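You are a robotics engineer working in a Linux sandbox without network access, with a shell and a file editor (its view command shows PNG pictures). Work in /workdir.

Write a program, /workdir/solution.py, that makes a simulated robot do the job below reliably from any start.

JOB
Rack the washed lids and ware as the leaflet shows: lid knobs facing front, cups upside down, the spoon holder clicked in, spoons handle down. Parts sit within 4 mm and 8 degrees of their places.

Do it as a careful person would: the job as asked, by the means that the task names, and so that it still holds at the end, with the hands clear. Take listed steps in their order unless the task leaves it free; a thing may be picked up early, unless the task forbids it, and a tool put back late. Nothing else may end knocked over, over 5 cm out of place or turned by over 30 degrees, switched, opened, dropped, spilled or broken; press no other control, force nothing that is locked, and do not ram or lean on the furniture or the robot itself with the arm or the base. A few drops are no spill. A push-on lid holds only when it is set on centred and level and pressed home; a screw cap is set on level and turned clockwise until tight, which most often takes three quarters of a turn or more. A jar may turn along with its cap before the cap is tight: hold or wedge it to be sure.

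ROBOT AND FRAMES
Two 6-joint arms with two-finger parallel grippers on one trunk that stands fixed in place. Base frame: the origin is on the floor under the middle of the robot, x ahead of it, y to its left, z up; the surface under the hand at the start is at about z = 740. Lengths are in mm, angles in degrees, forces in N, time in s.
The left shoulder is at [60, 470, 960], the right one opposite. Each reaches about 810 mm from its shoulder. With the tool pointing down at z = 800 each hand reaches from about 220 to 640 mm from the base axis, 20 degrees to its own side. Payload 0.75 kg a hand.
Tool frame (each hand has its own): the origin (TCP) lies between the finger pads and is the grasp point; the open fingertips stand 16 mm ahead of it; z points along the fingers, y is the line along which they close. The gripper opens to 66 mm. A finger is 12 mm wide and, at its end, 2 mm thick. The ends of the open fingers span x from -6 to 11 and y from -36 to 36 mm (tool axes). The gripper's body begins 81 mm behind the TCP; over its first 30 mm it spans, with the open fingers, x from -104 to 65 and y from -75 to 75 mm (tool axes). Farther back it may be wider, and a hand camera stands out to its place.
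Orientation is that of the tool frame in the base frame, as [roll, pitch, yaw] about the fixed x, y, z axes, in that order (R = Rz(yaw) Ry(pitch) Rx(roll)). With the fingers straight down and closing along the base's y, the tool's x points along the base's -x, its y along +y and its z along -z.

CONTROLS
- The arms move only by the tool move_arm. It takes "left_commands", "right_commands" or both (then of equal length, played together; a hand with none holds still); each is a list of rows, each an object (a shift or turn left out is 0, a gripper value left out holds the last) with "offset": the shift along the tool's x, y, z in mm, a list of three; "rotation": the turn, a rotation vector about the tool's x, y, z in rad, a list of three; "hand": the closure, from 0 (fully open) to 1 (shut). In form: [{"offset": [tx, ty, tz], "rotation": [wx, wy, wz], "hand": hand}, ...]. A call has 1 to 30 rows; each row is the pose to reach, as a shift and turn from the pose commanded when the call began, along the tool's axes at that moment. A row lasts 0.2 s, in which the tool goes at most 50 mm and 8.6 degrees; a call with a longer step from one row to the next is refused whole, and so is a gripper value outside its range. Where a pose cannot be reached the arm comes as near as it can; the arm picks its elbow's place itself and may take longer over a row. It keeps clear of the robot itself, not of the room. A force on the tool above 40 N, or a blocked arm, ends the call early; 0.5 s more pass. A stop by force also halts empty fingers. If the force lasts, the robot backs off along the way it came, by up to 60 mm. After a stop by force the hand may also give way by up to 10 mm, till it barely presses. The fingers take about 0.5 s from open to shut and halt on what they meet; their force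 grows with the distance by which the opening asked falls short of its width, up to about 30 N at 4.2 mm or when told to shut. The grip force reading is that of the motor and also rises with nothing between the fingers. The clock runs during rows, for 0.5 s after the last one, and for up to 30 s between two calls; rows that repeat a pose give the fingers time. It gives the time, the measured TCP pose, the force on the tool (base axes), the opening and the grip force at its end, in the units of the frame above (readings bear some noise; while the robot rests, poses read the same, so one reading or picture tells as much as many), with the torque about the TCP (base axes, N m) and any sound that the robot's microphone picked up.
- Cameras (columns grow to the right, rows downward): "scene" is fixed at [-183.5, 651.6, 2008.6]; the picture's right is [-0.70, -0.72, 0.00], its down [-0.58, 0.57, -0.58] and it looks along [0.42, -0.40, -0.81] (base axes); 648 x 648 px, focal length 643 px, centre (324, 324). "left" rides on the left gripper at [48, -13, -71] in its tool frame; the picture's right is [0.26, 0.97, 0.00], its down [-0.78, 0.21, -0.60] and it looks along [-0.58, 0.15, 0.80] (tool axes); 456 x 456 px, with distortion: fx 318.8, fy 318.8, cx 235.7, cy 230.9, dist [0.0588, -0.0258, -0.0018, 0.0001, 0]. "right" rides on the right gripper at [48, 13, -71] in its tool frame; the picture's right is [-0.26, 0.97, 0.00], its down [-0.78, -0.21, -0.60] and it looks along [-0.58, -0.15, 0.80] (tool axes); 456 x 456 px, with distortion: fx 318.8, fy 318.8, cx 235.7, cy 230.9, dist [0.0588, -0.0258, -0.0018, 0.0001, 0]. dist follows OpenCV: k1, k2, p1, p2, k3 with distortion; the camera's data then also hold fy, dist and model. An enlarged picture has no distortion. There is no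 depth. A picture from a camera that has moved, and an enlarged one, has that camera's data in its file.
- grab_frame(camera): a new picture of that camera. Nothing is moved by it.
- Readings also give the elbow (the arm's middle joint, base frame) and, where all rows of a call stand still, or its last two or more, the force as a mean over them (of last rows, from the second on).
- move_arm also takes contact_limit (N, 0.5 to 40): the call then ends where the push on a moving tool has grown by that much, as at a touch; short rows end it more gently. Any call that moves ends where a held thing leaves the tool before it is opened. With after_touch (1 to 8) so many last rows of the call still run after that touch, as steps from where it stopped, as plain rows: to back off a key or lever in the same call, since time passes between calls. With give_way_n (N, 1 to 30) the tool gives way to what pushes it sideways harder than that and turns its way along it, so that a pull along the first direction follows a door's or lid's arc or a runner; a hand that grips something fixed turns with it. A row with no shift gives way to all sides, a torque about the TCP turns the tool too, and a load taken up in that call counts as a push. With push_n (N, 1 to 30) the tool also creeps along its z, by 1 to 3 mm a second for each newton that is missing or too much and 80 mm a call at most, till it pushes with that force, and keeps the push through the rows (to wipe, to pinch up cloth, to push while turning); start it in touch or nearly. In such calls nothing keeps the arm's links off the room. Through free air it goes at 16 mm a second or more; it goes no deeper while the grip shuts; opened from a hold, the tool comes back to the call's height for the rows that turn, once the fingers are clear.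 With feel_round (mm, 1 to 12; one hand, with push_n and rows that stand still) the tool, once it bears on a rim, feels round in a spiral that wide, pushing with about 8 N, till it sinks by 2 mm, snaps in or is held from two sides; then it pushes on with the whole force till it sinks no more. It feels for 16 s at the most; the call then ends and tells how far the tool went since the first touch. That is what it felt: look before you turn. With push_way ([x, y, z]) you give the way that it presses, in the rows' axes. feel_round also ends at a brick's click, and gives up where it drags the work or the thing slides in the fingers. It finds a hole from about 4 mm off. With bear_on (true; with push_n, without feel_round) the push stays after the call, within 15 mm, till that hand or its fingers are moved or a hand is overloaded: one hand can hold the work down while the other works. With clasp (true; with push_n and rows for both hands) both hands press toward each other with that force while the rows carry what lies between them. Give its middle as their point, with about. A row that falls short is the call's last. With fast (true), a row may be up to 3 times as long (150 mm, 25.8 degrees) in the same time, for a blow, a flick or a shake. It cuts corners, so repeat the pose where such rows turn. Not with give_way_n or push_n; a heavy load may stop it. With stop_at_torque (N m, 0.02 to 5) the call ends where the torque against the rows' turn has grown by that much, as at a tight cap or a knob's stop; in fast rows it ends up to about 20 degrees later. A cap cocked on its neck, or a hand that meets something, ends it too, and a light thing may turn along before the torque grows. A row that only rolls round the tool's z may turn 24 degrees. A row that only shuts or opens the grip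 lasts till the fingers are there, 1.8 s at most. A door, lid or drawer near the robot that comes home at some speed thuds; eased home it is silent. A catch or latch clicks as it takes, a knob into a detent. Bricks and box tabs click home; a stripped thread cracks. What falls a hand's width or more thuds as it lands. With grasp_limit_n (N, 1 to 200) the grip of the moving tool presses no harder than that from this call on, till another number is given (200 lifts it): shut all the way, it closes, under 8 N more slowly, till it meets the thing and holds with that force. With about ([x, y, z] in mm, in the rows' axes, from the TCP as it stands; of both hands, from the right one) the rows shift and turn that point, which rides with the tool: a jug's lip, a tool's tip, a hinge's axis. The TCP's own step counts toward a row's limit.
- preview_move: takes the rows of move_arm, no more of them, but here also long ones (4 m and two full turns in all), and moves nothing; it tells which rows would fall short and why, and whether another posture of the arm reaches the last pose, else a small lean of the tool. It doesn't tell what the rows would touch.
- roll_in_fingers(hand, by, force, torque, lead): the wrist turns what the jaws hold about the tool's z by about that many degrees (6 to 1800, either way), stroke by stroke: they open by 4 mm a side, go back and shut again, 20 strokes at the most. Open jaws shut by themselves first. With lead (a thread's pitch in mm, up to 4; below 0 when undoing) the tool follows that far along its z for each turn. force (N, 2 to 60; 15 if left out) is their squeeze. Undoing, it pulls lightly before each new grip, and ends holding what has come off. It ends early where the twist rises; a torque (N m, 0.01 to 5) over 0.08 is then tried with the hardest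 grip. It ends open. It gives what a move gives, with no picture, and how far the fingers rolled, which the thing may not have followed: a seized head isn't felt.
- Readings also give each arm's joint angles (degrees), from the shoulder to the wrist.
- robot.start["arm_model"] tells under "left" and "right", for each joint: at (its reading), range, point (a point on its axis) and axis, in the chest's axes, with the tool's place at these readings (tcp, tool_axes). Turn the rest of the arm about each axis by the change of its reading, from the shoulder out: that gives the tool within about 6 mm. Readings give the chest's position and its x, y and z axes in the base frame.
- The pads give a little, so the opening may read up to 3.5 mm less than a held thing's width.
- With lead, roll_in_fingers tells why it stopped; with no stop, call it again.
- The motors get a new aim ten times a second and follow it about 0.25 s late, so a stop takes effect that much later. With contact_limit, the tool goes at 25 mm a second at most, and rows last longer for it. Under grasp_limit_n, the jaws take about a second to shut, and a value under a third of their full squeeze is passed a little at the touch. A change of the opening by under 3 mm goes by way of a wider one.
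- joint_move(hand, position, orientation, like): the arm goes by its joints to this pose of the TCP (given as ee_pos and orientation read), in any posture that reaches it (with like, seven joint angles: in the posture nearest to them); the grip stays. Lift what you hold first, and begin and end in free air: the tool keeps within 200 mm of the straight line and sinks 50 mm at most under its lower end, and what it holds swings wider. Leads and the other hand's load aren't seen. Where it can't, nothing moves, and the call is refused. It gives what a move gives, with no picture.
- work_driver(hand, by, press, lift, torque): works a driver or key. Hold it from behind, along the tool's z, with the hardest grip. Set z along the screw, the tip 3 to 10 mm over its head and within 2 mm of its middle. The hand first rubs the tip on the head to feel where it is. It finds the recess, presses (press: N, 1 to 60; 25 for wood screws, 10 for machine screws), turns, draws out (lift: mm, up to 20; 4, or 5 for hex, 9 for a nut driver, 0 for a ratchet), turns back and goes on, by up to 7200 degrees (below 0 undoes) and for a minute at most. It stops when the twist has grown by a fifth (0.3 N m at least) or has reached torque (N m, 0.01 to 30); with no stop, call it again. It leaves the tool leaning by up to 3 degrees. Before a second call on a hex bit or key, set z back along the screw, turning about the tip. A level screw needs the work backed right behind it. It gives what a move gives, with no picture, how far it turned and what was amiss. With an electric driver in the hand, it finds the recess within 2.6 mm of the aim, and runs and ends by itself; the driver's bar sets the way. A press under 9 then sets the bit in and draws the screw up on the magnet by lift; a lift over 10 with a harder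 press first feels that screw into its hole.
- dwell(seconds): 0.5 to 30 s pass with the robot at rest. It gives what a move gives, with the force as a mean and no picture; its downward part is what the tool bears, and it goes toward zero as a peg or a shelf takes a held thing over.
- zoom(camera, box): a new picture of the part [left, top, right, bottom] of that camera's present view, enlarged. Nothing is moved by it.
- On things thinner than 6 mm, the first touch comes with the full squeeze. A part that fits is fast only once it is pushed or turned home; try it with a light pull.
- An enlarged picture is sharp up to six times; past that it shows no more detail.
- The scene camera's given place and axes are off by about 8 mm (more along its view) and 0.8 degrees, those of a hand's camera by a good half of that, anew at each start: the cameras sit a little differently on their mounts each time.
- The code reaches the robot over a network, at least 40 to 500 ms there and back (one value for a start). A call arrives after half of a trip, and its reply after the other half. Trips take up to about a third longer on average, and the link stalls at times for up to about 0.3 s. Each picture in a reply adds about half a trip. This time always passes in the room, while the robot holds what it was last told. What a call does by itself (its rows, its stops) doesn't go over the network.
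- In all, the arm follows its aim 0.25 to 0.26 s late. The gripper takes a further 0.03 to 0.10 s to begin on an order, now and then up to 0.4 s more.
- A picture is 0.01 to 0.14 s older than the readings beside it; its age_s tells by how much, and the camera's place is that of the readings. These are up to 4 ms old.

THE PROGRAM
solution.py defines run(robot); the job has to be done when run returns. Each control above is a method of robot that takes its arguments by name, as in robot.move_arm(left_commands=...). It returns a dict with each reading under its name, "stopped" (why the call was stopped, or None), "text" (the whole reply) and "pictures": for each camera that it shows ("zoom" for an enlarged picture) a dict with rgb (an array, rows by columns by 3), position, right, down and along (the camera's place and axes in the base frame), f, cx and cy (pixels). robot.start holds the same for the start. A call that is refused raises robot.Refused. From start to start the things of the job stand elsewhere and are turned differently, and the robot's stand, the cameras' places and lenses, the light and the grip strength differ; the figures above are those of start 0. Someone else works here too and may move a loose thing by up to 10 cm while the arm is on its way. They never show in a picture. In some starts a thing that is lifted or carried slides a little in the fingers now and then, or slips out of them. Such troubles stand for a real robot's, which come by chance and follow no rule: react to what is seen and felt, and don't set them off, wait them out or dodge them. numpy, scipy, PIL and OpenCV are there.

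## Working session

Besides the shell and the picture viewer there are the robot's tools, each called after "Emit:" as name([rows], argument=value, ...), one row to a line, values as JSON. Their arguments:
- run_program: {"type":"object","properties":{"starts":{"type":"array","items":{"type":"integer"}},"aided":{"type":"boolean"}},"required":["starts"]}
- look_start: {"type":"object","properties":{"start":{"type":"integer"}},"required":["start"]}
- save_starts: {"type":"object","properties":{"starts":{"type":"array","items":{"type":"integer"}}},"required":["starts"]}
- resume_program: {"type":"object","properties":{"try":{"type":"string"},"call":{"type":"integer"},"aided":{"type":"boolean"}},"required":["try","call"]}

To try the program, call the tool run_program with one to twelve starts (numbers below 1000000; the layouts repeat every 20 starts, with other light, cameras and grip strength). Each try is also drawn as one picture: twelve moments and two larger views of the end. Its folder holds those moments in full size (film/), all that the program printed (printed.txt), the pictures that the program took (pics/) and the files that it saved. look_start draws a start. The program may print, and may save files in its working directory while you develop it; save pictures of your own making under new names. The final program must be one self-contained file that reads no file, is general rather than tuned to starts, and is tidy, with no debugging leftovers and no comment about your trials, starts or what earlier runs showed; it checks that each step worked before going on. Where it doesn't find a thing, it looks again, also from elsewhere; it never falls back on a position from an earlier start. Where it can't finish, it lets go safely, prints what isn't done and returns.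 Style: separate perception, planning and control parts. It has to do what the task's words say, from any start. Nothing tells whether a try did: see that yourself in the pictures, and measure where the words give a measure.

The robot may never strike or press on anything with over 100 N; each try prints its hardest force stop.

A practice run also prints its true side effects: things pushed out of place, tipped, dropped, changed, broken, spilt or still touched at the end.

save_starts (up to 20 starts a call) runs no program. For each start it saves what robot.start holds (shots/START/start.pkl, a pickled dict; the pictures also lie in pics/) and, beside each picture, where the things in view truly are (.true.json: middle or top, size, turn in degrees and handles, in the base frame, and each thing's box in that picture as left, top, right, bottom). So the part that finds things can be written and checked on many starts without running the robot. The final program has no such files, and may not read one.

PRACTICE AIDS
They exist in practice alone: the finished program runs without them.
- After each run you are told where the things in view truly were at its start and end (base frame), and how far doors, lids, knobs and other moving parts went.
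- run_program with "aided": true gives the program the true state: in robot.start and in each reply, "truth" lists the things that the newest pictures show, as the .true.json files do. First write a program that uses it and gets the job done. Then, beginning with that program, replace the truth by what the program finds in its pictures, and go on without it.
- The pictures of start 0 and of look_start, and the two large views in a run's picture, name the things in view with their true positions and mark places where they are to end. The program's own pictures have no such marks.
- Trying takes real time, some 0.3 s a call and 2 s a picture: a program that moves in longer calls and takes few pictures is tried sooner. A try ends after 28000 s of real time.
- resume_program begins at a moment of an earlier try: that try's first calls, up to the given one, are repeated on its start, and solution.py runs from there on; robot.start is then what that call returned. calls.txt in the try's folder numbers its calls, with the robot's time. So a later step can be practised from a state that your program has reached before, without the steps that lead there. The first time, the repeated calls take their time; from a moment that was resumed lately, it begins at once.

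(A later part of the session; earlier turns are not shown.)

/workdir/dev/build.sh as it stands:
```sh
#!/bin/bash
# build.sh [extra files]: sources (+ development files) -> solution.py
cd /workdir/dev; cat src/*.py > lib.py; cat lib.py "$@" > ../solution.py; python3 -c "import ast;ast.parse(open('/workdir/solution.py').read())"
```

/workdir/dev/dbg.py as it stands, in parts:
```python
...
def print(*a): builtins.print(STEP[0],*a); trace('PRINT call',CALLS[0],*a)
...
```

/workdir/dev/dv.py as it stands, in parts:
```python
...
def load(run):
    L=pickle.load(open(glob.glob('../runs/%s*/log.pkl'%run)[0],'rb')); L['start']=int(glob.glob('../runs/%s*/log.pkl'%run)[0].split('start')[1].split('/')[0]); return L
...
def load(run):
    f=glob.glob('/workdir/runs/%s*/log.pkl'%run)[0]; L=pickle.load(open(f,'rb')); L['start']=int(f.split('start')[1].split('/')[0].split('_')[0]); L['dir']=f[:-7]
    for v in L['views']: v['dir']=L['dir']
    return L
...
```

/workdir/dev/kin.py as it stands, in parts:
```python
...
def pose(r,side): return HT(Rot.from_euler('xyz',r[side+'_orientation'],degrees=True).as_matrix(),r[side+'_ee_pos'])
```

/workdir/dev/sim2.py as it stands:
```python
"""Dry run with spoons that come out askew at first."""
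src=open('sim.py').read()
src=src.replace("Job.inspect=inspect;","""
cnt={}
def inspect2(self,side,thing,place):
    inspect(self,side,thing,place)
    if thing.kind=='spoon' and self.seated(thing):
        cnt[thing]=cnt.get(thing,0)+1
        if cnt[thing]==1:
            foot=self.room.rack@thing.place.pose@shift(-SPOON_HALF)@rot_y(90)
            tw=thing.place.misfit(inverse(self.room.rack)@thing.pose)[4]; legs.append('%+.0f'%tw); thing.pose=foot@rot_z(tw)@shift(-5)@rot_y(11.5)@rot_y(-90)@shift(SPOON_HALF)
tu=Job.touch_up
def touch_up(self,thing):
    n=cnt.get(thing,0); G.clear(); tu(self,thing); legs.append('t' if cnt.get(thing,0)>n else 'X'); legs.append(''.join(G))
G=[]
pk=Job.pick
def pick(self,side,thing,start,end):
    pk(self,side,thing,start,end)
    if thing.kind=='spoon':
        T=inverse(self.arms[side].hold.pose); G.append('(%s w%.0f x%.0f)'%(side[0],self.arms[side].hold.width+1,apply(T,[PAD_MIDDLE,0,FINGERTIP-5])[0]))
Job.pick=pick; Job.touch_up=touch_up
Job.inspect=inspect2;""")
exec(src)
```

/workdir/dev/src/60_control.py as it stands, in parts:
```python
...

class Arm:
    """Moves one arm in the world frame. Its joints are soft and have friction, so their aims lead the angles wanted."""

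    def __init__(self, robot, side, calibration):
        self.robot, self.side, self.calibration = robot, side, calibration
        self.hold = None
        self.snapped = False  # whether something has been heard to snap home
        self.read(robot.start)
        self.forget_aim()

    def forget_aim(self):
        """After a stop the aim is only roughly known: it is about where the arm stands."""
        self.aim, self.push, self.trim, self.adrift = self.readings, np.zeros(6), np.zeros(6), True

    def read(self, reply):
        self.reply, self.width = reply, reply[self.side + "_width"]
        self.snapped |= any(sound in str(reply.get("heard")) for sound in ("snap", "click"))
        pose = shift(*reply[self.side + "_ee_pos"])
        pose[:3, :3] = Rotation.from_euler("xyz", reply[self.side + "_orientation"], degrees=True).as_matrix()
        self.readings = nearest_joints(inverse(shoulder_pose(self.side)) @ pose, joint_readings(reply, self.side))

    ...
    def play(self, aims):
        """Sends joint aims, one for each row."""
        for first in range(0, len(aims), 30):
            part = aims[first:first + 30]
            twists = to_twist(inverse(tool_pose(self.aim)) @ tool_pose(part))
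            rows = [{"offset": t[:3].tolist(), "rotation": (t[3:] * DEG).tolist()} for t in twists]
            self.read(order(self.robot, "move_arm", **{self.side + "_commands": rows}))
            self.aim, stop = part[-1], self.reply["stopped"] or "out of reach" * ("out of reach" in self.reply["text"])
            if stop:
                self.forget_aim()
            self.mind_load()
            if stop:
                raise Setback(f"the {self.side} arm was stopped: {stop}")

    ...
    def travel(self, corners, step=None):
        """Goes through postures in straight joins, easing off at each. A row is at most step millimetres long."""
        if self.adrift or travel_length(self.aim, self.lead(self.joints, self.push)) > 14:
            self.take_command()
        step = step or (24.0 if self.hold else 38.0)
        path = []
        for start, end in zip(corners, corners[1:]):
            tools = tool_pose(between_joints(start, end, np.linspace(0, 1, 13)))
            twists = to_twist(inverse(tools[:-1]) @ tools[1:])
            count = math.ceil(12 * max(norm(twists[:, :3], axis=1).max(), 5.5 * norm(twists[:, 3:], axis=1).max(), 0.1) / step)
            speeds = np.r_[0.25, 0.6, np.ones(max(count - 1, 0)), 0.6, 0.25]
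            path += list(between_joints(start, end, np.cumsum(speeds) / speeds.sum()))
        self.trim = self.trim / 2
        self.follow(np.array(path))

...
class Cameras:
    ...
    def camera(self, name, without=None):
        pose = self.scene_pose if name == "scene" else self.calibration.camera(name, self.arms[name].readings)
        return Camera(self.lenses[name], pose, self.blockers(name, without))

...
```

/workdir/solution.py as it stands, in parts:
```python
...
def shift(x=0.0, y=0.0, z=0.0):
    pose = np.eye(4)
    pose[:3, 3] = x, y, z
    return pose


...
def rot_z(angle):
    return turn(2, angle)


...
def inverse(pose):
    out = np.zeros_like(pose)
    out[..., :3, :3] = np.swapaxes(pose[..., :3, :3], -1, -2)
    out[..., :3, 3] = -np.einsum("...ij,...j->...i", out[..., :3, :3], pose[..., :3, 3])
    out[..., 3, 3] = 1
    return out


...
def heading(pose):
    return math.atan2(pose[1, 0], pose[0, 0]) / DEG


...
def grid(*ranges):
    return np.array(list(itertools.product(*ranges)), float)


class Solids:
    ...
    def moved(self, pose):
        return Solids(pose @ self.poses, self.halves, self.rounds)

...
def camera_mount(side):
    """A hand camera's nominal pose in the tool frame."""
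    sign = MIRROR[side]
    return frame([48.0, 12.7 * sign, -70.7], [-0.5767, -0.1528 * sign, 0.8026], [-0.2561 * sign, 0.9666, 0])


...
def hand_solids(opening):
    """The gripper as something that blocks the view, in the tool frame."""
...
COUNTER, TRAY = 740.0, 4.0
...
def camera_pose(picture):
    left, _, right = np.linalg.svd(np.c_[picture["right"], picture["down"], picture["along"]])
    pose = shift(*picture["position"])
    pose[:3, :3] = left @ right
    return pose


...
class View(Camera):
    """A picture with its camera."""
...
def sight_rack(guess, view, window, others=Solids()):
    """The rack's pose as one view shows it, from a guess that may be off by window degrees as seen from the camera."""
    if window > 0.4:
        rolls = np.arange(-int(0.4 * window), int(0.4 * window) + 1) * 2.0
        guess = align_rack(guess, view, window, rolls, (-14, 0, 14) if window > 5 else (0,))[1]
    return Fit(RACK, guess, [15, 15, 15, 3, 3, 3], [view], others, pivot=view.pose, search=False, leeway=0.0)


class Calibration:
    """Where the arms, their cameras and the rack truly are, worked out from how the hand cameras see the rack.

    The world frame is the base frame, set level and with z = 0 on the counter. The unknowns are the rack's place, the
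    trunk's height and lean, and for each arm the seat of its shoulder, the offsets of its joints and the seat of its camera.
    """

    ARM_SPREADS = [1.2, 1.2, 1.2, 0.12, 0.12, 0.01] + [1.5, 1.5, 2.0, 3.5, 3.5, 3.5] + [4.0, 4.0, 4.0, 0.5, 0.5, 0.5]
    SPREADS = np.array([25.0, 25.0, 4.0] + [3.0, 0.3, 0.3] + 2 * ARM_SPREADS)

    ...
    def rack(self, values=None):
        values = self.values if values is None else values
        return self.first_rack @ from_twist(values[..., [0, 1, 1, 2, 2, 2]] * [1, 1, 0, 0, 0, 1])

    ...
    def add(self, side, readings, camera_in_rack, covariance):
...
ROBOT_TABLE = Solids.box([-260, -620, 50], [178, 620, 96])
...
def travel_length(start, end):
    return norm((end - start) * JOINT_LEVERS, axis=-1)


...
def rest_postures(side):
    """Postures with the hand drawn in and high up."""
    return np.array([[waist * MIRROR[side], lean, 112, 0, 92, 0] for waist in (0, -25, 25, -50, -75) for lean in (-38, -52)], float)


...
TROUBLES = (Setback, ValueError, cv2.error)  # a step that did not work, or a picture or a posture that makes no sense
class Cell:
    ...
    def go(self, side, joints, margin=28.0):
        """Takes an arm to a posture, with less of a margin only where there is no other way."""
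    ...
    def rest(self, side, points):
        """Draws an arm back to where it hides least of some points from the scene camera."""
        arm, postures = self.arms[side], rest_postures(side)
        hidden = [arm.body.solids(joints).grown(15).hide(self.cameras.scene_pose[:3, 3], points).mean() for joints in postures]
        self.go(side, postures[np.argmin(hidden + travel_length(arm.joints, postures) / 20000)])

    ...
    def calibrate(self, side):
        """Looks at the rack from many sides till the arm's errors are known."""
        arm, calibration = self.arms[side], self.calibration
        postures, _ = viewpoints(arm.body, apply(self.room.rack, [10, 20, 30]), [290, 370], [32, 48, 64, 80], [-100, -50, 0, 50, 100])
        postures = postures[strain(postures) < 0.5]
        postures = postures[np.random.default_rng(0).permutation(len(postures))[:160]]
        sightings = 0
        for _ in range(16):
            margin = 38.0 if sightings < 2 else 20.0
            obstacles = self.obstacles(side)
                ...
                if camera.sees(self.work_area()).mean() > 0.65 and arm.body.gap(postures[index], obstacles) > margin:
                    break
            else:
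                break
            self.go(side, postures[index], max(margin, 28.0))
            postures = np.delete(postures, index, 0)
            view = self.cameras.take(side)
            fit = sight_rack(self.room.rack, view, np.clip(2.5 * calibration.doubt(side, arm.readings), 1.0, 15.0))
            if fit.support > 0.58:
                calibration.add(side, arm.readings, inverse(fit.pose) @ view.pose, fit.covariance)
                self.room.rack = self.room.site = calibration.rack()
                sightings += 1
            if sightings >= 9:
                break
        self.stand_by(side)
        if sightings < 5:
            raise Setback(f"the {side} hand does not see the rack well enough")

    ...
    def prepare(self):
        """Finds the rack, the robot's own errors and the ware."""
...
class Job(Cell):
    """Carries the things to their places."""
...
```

View /workdir/runs/036_start315/pics/081_left.png

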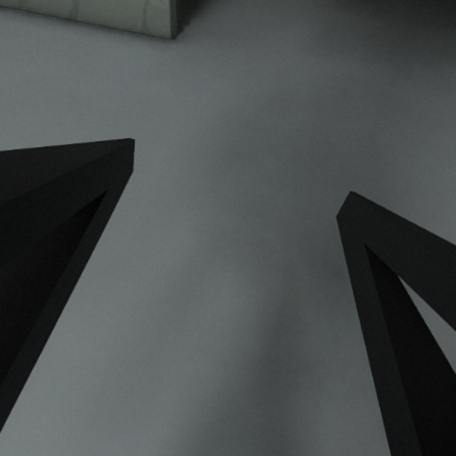

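```bash
cd /workdir/dev; python3 - <<'E'
import glob
def sub(old,new):
    hits=[f for f in glob.glob('src/*.py') if old in open(f).read()]
    assert len(hits)==1,(old,hits)
    s=open(hits[0]).read(); assert s.count(old)==1,old
    open(hits[0],'w').write(s.replace(old,new))
sub('''class Calibration:
''','''def hunt_rack(guess, view):
    """The same from a guess that may be off by more than the rack's wires are apart."""
    fits = [sight_rack(shift(x, y) @ guess, view, 15.0) for x, y in grid(range(-90, 91, 30), [0, -50, 50])]
    return max(fits, key=lambda fit: fit.support * (fit.seen > 0.4))


class Calibration:
''')
sub('''            if fit.support > 0.58:
                calibration.add(side, arm.readings, inverse(fit.pose) @ view.pose, fit.covariance)
                self.room.rack = self.room.site = calibration.rack()
                sightings += 1
''','''            astray = fit.support <= 0.58 and not calibration.sightings
            if astray:
                fit = hunt_rack(self.room.rack, view)
            if fit.support > (0.68 if astray else 0.58):
                if astray:
                    calibration.first_rack = shift(*fit.pose[:2, 3]) @ rot_z(heading(fit.pose))
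                calibration.add(side, arm.readings, inverse(fit.pose) @ view.pose, fit.covariance)
                self.room.rack = self.room.site = calibration.rack()
                if astray:
                    return self.calibrate(side)
                sightings += 1
''')
sub('''"""Looks at the rack from many sides till the arm's errors are known."""''','''"""Looks at the rack from many sides till the arm's errors are known. If the rack turns up elsewhere, it begins anew."""''')
sub('''            if stop:
                self.forget_aim()
''','''            if self.reply["stopped"] and not self.hold:
                self.snags.append(self.joints)
            if stop:
                self.forget_aim()
''')
sub('''        step = step or (24.0 if self.hold else 38.0)
''','''        step = step or (24.0 if self.hold or self.snags else 38.0)
''')
sub('''        """Draws an arm back to where it hides least of some points from the scene camera."""''','''        """Draws an arm back to where it hides least of some points from the scene camera, but not to where it has been stopped."""''')
sub('''        self.go(side, postures[np.argmin(hidden + travel_length(arm.joints, postures) / 20000)])''','''        shunned = sum(travel_length(snag, postures) < 300 for snag in arm.snags)
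        self.go(side, postures[np.argmin(hidden + travel_length(arm.joints, postures) / 20000 + shunned)])''')
s=open('src/60_control.py').read()
i=s.index('class Arm'); j=s.index('def __init__',i); k=s.index('\n',j)+1; k=s.index('\n',k)+1
s=s[:k]+"        self.snags = []  # the postures in which the empty hand was stopped by force\n"+s[k:]
open('src/60_control.py','w').write(s); print(s[j:k+420])
E
grep -n "^def travel_length" -A4 clean_035.py
cat > prep_only.py <<'E'


def run(robot):
    job = Job(robot)
    try:
        job.prepare()
    except TROUBLES as trouble:
        print("Given up", trouble)
    print("rack", job.room.rack[:2, 3].round(1), round(heading(job.room.rack), 1), "scene", job.cameras.scene_trusted, job.cameras.scene_pose[:3, 3].round())
    print([(t.kind[:6], *t.pose[:2, 3].round().astype(int).tolist()) for t in job.room.things])
    raise RuntimeError("test of the first stage only: stopped on purpose")
E
./build.sh; cp ../solution.py clean_037.py; ./build.sh prep_only.py
cat > t313d.py <<'E'
from dv import *
p=json.load(open('/workdir/runs/035_start313/pics/012_left.json')); p['rgb']=np.array(Image.open('/workdir/runs/035_start313/pics/012_left.png').convert('RGB'))
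eye=camera_pose(p); eye[2,3]-=COUNTER
v=View(p,eye,ROBOT_TABLE+hand_solids(66).moved(eye@inverse(camera_mount('left'))))
f=hunt_rack(shift(597,-87)@rot_z(-3),v); print(f.pose[:3,3],f.support,f.seen)
print(travel_length(np.array([59.7,-31.7,106,3.7,94,18]),rest_postures('left')))
E
timeout 40 python3 t313d.py
```

```text
def __init__(self, robot, side, calibration):
        self.robot, self.side, self.calibration = robot, side, calibration
        self.snags = []  # the postures in which the empty hand was stopped by force
        self.hold = None
        self.snapped = False  # whether something has been heard to snap home
        self.read(robot.start)
        self.forget_aim()

    def forget_aim(self):
        """After a stop the aim is only roughly known: it is about where the arm stands."""
        self.aim, self.push, self.trim, self.adrift = se
1329:def travel_length(start, end):
1330-    return norm((end - start) * JOINT_LEVERS, axis=-1)
1331-
1332-
1333-def strain(joints):
[ 525.01 -108.52   20.13] 0.7802786709539121 0.852054794520548
[603.65 633.75 358.33 406.99 851.7  873.29 131.9  233.75 177.2  261.99]
```

Emit:
run_program(starts=[313,315], aided=false)

```text
start 313: the program crashed; ended at 316 s after 77 calls; force stops 0; side effects: none; picture: runs/037_start313/film.png
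truly, at the start (base frame, mm): draining rack middle [514.0, -98.0, 786.0], turned -93.0 degrees; side plate middle [660.0, -430.0, 752.0], turned -92.0 degrees; large pot lid middle [662.0, 228.0, 771.0], turned -91.0 degrees; medium pot lid middle [474.0, 222.0, 770.0], turned -91.0 degrees; small pot lid middle [468.0, 390.0, 769.0], turned -91.0 degrees; tea tumbler middle [717.0, 375.0, 786.0], turned 157.0 degrees; tea tumbler middle [632.0, 493.0, 782.0], turned 74.0 degrees; tea tumbler middle [619.0, 386.0, 786.0], turned -96.0 degrees; chutney bowl middle [486.0, -623.0, 761.0], turned -100.0 degrees; chutney bowl middle [517.0, -537.0, 761.0], turned 118.0 degrees; dessert spoon middle [425.0, -409.0, 754.0], turned -92.0 degrees; dessert spoon middle [468.0, -410.0, 754.0], turned -92.0 degrees; dessert spoon middle [511.0, -412.0, 754.0], turned -92.0 degrees; dessert spoon middle [554.0, -413.0, 754.0], turned -92.0 degrees; spoon holder middle [659.0, -596.0, 777.0], turned -2.0 degrees; orange tray middle [572.0, -493.0, 747.0], turned -92.0 degrees
truly, at the end (base frame, mm): draining rack middle [514.0, -98.0, 786.0], turned -93.0 degrees; side plate middle [660.0, -430.0, 752.0], turned -92.0 degrees; large pot lid middle [662.0, 228.0, 771.0], turned -91.0 degrees; medium pot lid middle [474.0, 222.0, 770.0], turned -91.0 degrees; small pot lid middle [468.0, 390.0, 769.0], turned -91.0 degrees; tea tumbler middle [717.0, 375.0, 786.0], turned 157.0 degrees; tea tumbler middle [632.0, 493.0, 782.0], turned 74.0 degrees; tea tumbler middle [619.0, 386.0, 786.0], turned -96.0 degrees; chutney bowl middle [486.0, -623.0, 761.0], turned -100.0 degrees; chutney bowl middle [517.0, -537.0, 761.0], turned 118.0 degrees; dessert spoon middle [425.0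, -409.0, 754.0], turned -92.0 degrees; dessert spoon middle [468.0, -410.0, 754.0], turned -92.0 degrees; dessert spoon middle [511.0, -412.0, 754.0], turned -92.0 degrees; dessert spoon middle [554.0, -413.0, 754.0], turned -92.0 degrees; spoon holder middle [659.0, -596.0, 777.0], turned -2.0 degrees; blue glass cloth middle [431.0, 577.0, 760.0], its own corners [[472.0, 515.0, 753.0], [401.0, 553.0, 741.0], [393.0, 618.0, 741.0], [487.0, 590.0, 757.0]], 21% lying open
rack [511.3 -95.2] -2.6 scene True [-117. -661.  832.]
[('large ', 658, 228), ('medium', 470, 223), ('small ', 463, 392), ('tumble', 614, 387), ('tumble', 713, 377), ('tumble', 627, 496), ('plate', 658, -429), ('holder', 658, -596), ('bowl', 515, -537), ('bowl', 484, -623), ('spoon', 508, -411), ('spoon', 422, -408), ('spoon', 465, -409), ('spoon', 551, -412)]
Traceback (most recent call last):
  File "solution.py", line 2534, in run
    raise RuntimeError("test of the first stage only: stopped on purpose")
RuntimeError: test of the first stage only: stopped on purpose

start 315: the program crashed; ended at 279 s after 84 calls; force stops 1, the hardest at 40 N; side effects: none; picture: runs/037_start315/film.png
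truly, at the start (base frame, mm): draining rack middle [509.0, -199.0, 786.0], turned -87.0 degrees; side plate middle [657.0, -549.0, 752.0], turned -95.0 degrees; large pot lid middle [638.0, 117.0, 771.0], turned -90.0 degrees; medium pot lid middle [450.0, 107.0, 770.0], turned -90.0 degrees; small pot lid middle [440.0, 275.0, 769.0], turned -90.0 degrees; tea tumbler middle [696.0, 271.0, 786.0], turned -7.0 degrees; tea tumbler middle [659.0, 384.0, 782.0], turned -87.0 degrees; tea tumbler middle [545.0, 245.0, 786.0], turned -90.0 degrees; chutney bowl middle [463.0, -728.0, 761.0], turned 147.0 degrees; chutney bowl middle [340.0, -627.0, 757.0], turned -15.0 degrees; dessert spoon middle [423.0, -513.0, 754.0], turned -95.0 degrees; dessert spoon middle [466.0, -517.0, 754.0], turned -95.0 degrees; dessert spoon middle [509.0, -521.0, 754.0], turned -95.0 degrees; dessert spoon middle [552.0, -525.0, 754.0], turned -95.0 degrees; spoon holder middle [645.0, -714.0, 777.0], turned -5.0 degrees; red tray middle [550.0, 185.0, 745.0], turned -90.0 degrees
truly, at the end (base frame, mm): draining rack middle [509.0, -199.0, 786.0], turned -87.0 degrees; side plate middle [657.0, -549.0, 752.0], turned -95.0 degrees; large pot lid middle [638.0, 117.0, 771.0], turned -90.0 degrees; medium pot lid middle [450.0, 107.0, 770.0], turned -90.0 degrees; small pot lid middle [440.0, 275.0, 769.0], turned -90.0 degrees; tea tumbler middle [696.0, 271.0, 786.0], turned -7.0 degrees; tea tumbler middle [659.0, 384.0, 782.0], turned -87.0 degrees; tea tumbler middle [545.0, 245.0, 786.0], turned -90.0 degrees; chutney bowl middle [463.0, -728.0, 761.0], turned 147.0 degrees; chutney bowl middle [340.0, -627.0, 757.0], turned -15.0 degrees; dessert spoon middle [423.0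, -513.0, 754.0], turned -95.0 degrees; dessert spoon middle [466.0, -517.0, 754.0], turned -95.0 degrees; dessert spoon middle [509.0, -521.0, 754.0], turned -95.0 degrees; dessert spoon middle [552.0, -525.0, 754.0], turned -95.0 degrees; spoon holder middle [645.0, -714.0, 777.0], turned -5.0 degrees; blue glass cloth middle [431.0, 477.0, 760.0], its own corners [[472.0, 415.0, 753.0], [401.0, 453.0, 741.0], [393.0, 518.0, 741.0], [487.0, 490.0, 757.0]], 21% lying open
Trouble: the left arm was stopped: stopped in row 7 (left hand): the force on the tool passed its limit at 40 N (the readings are from after the stop); the commanded pose is now the measured one.
rack [ 512.5 -198.7] 2.6 scene True [ 77. 536. 925.]
[('large ', 642, 115), ('medium', 454, 105), ('small ', 444, 274), ('tumble', 701, 269), ('tumble', 549, 244), ('tumble', 664, 383), ('plate', 660, -551), ('holder', 648, -716), ('bowl', 465, -729), ('bowl', 343, -627), ('spoon', 426, -514), ('spoon', 511, -523), ('spoon', 469, -519), ('spoon', 554, -527)]
Traceback (most recent call last):
  File "solution.py", line 2534, in run
    raise RuntimeError("test of the first stage only: stopped on purpose")
RuntimeError: test of the first stage only: stopped on purpose
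```

```bash
cd /workdir/dev; ./build.sh; cmp ../solution.py clean_037.py && echo clean
```

```text
clean
```

```bash
cd /workdir/dev; cmp ../solution.py clean_037.py && echo clean; grep -c -i -E "truth|on purpose|pickle" ../solution.py; tail -14 ../solution.py; timeout 60 python3 sim2.py 13 2>&1 | tail -2 | cut -c1-250; python3 - <<'E'
from PIL import Image
W=Image.new('RGB',(1280,1600))
for k,s in enumerate((310,311,312,314)):
    W.paste(Image.open('/workdir/runs/035_start%d/film.png'%s).convert('RGB').crop((0,600,1280,1000)),(0,400*k))
W.save('/tmp/ends.png')
E
```

```text
clean
0
def run(robot):
    job, places = Job(robot), leaflet_places()
    try:
        try:
            job.prepare()
            for stage in ([place for place in places if place.kind not in CUP_SIZES], places):
                job.work_through(stage)
                job.persist(job.review)
                job.work_through(stage)
        finally:
            job.finish()
    except TROUBLES as trouble:
        print(f"Given up: {trouble}.")
    job.report(places)
All the ware is in the rack.
13 14 pl:R la:L me:L sm:L ho:R sp:R+3t(r w26 x50) sp:R-0t(r w8 x18) sp:R-0t(r w8 x18) sp:R+0t(r w8 x10) tu:L.R tu:L.R tu:L.R bo:R bo:R | rows 4527 pics 229 cpu 25
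```

View /tmp/ends.png

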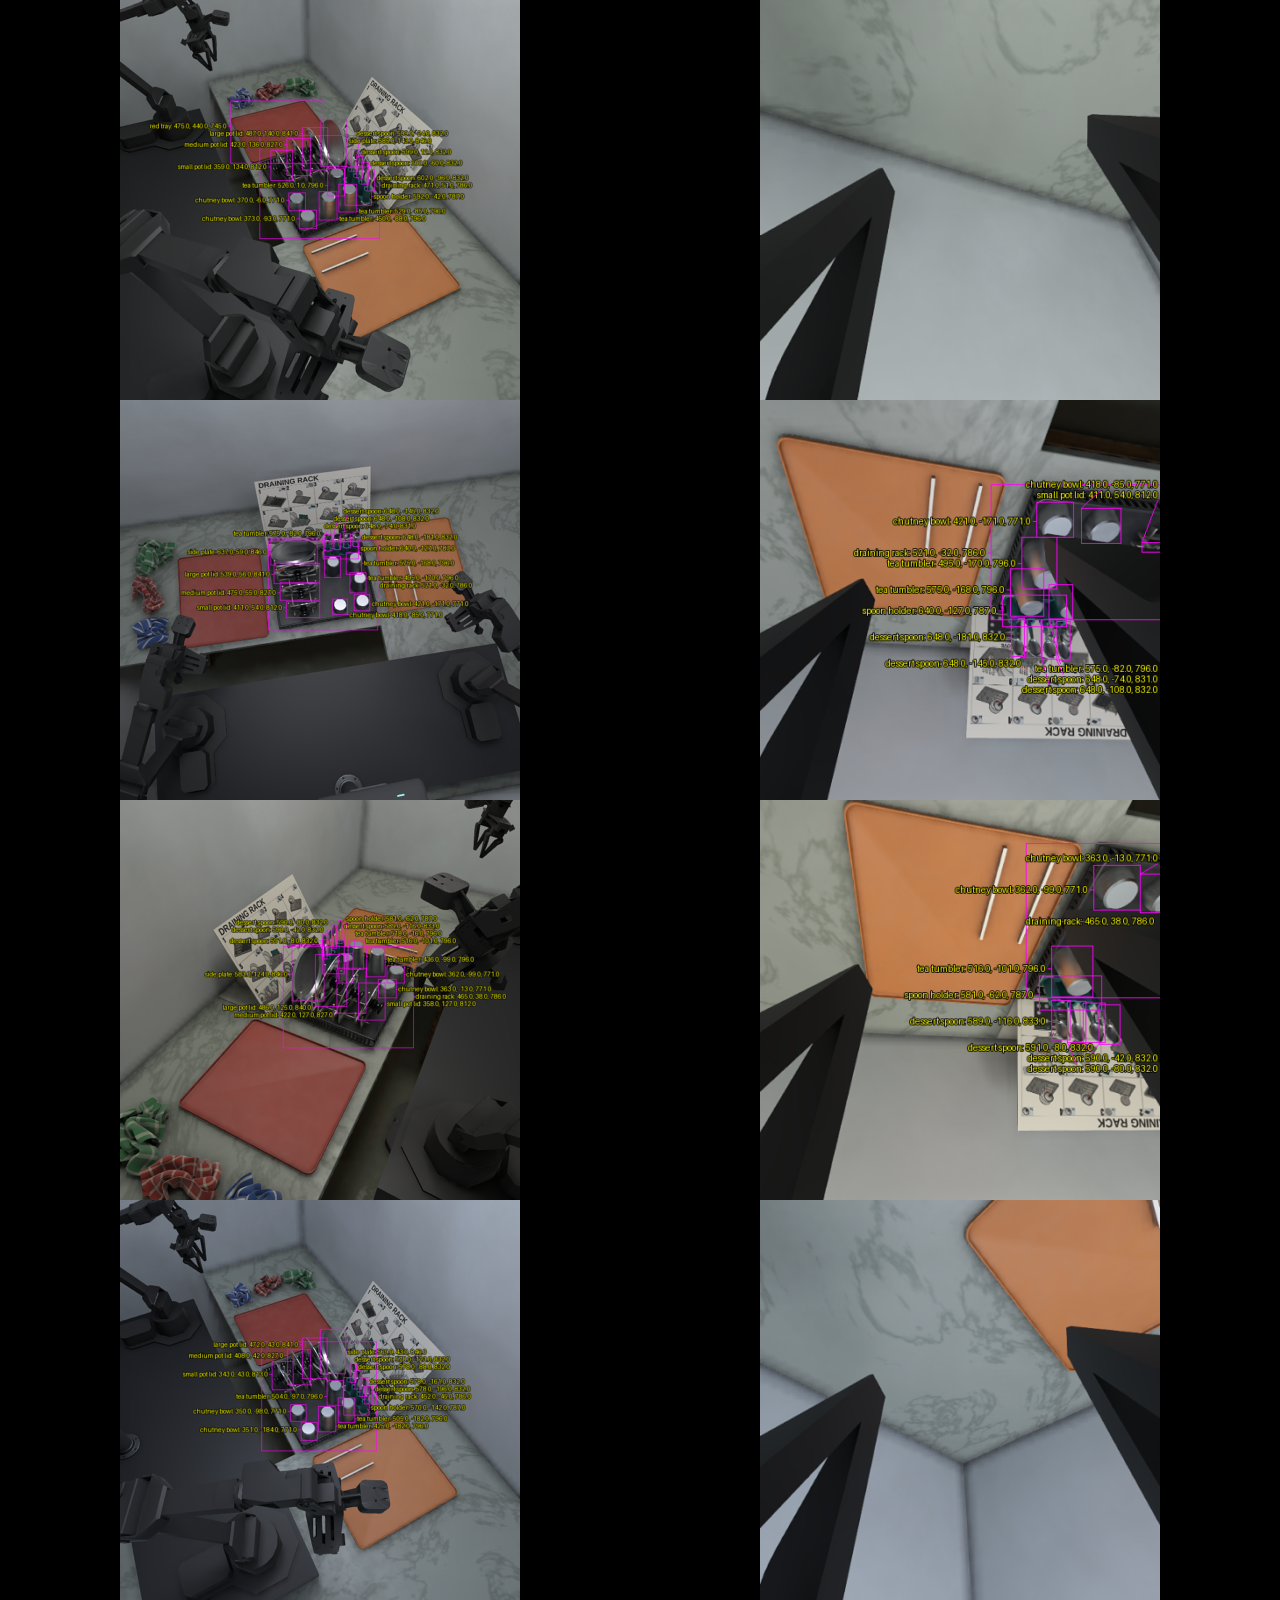

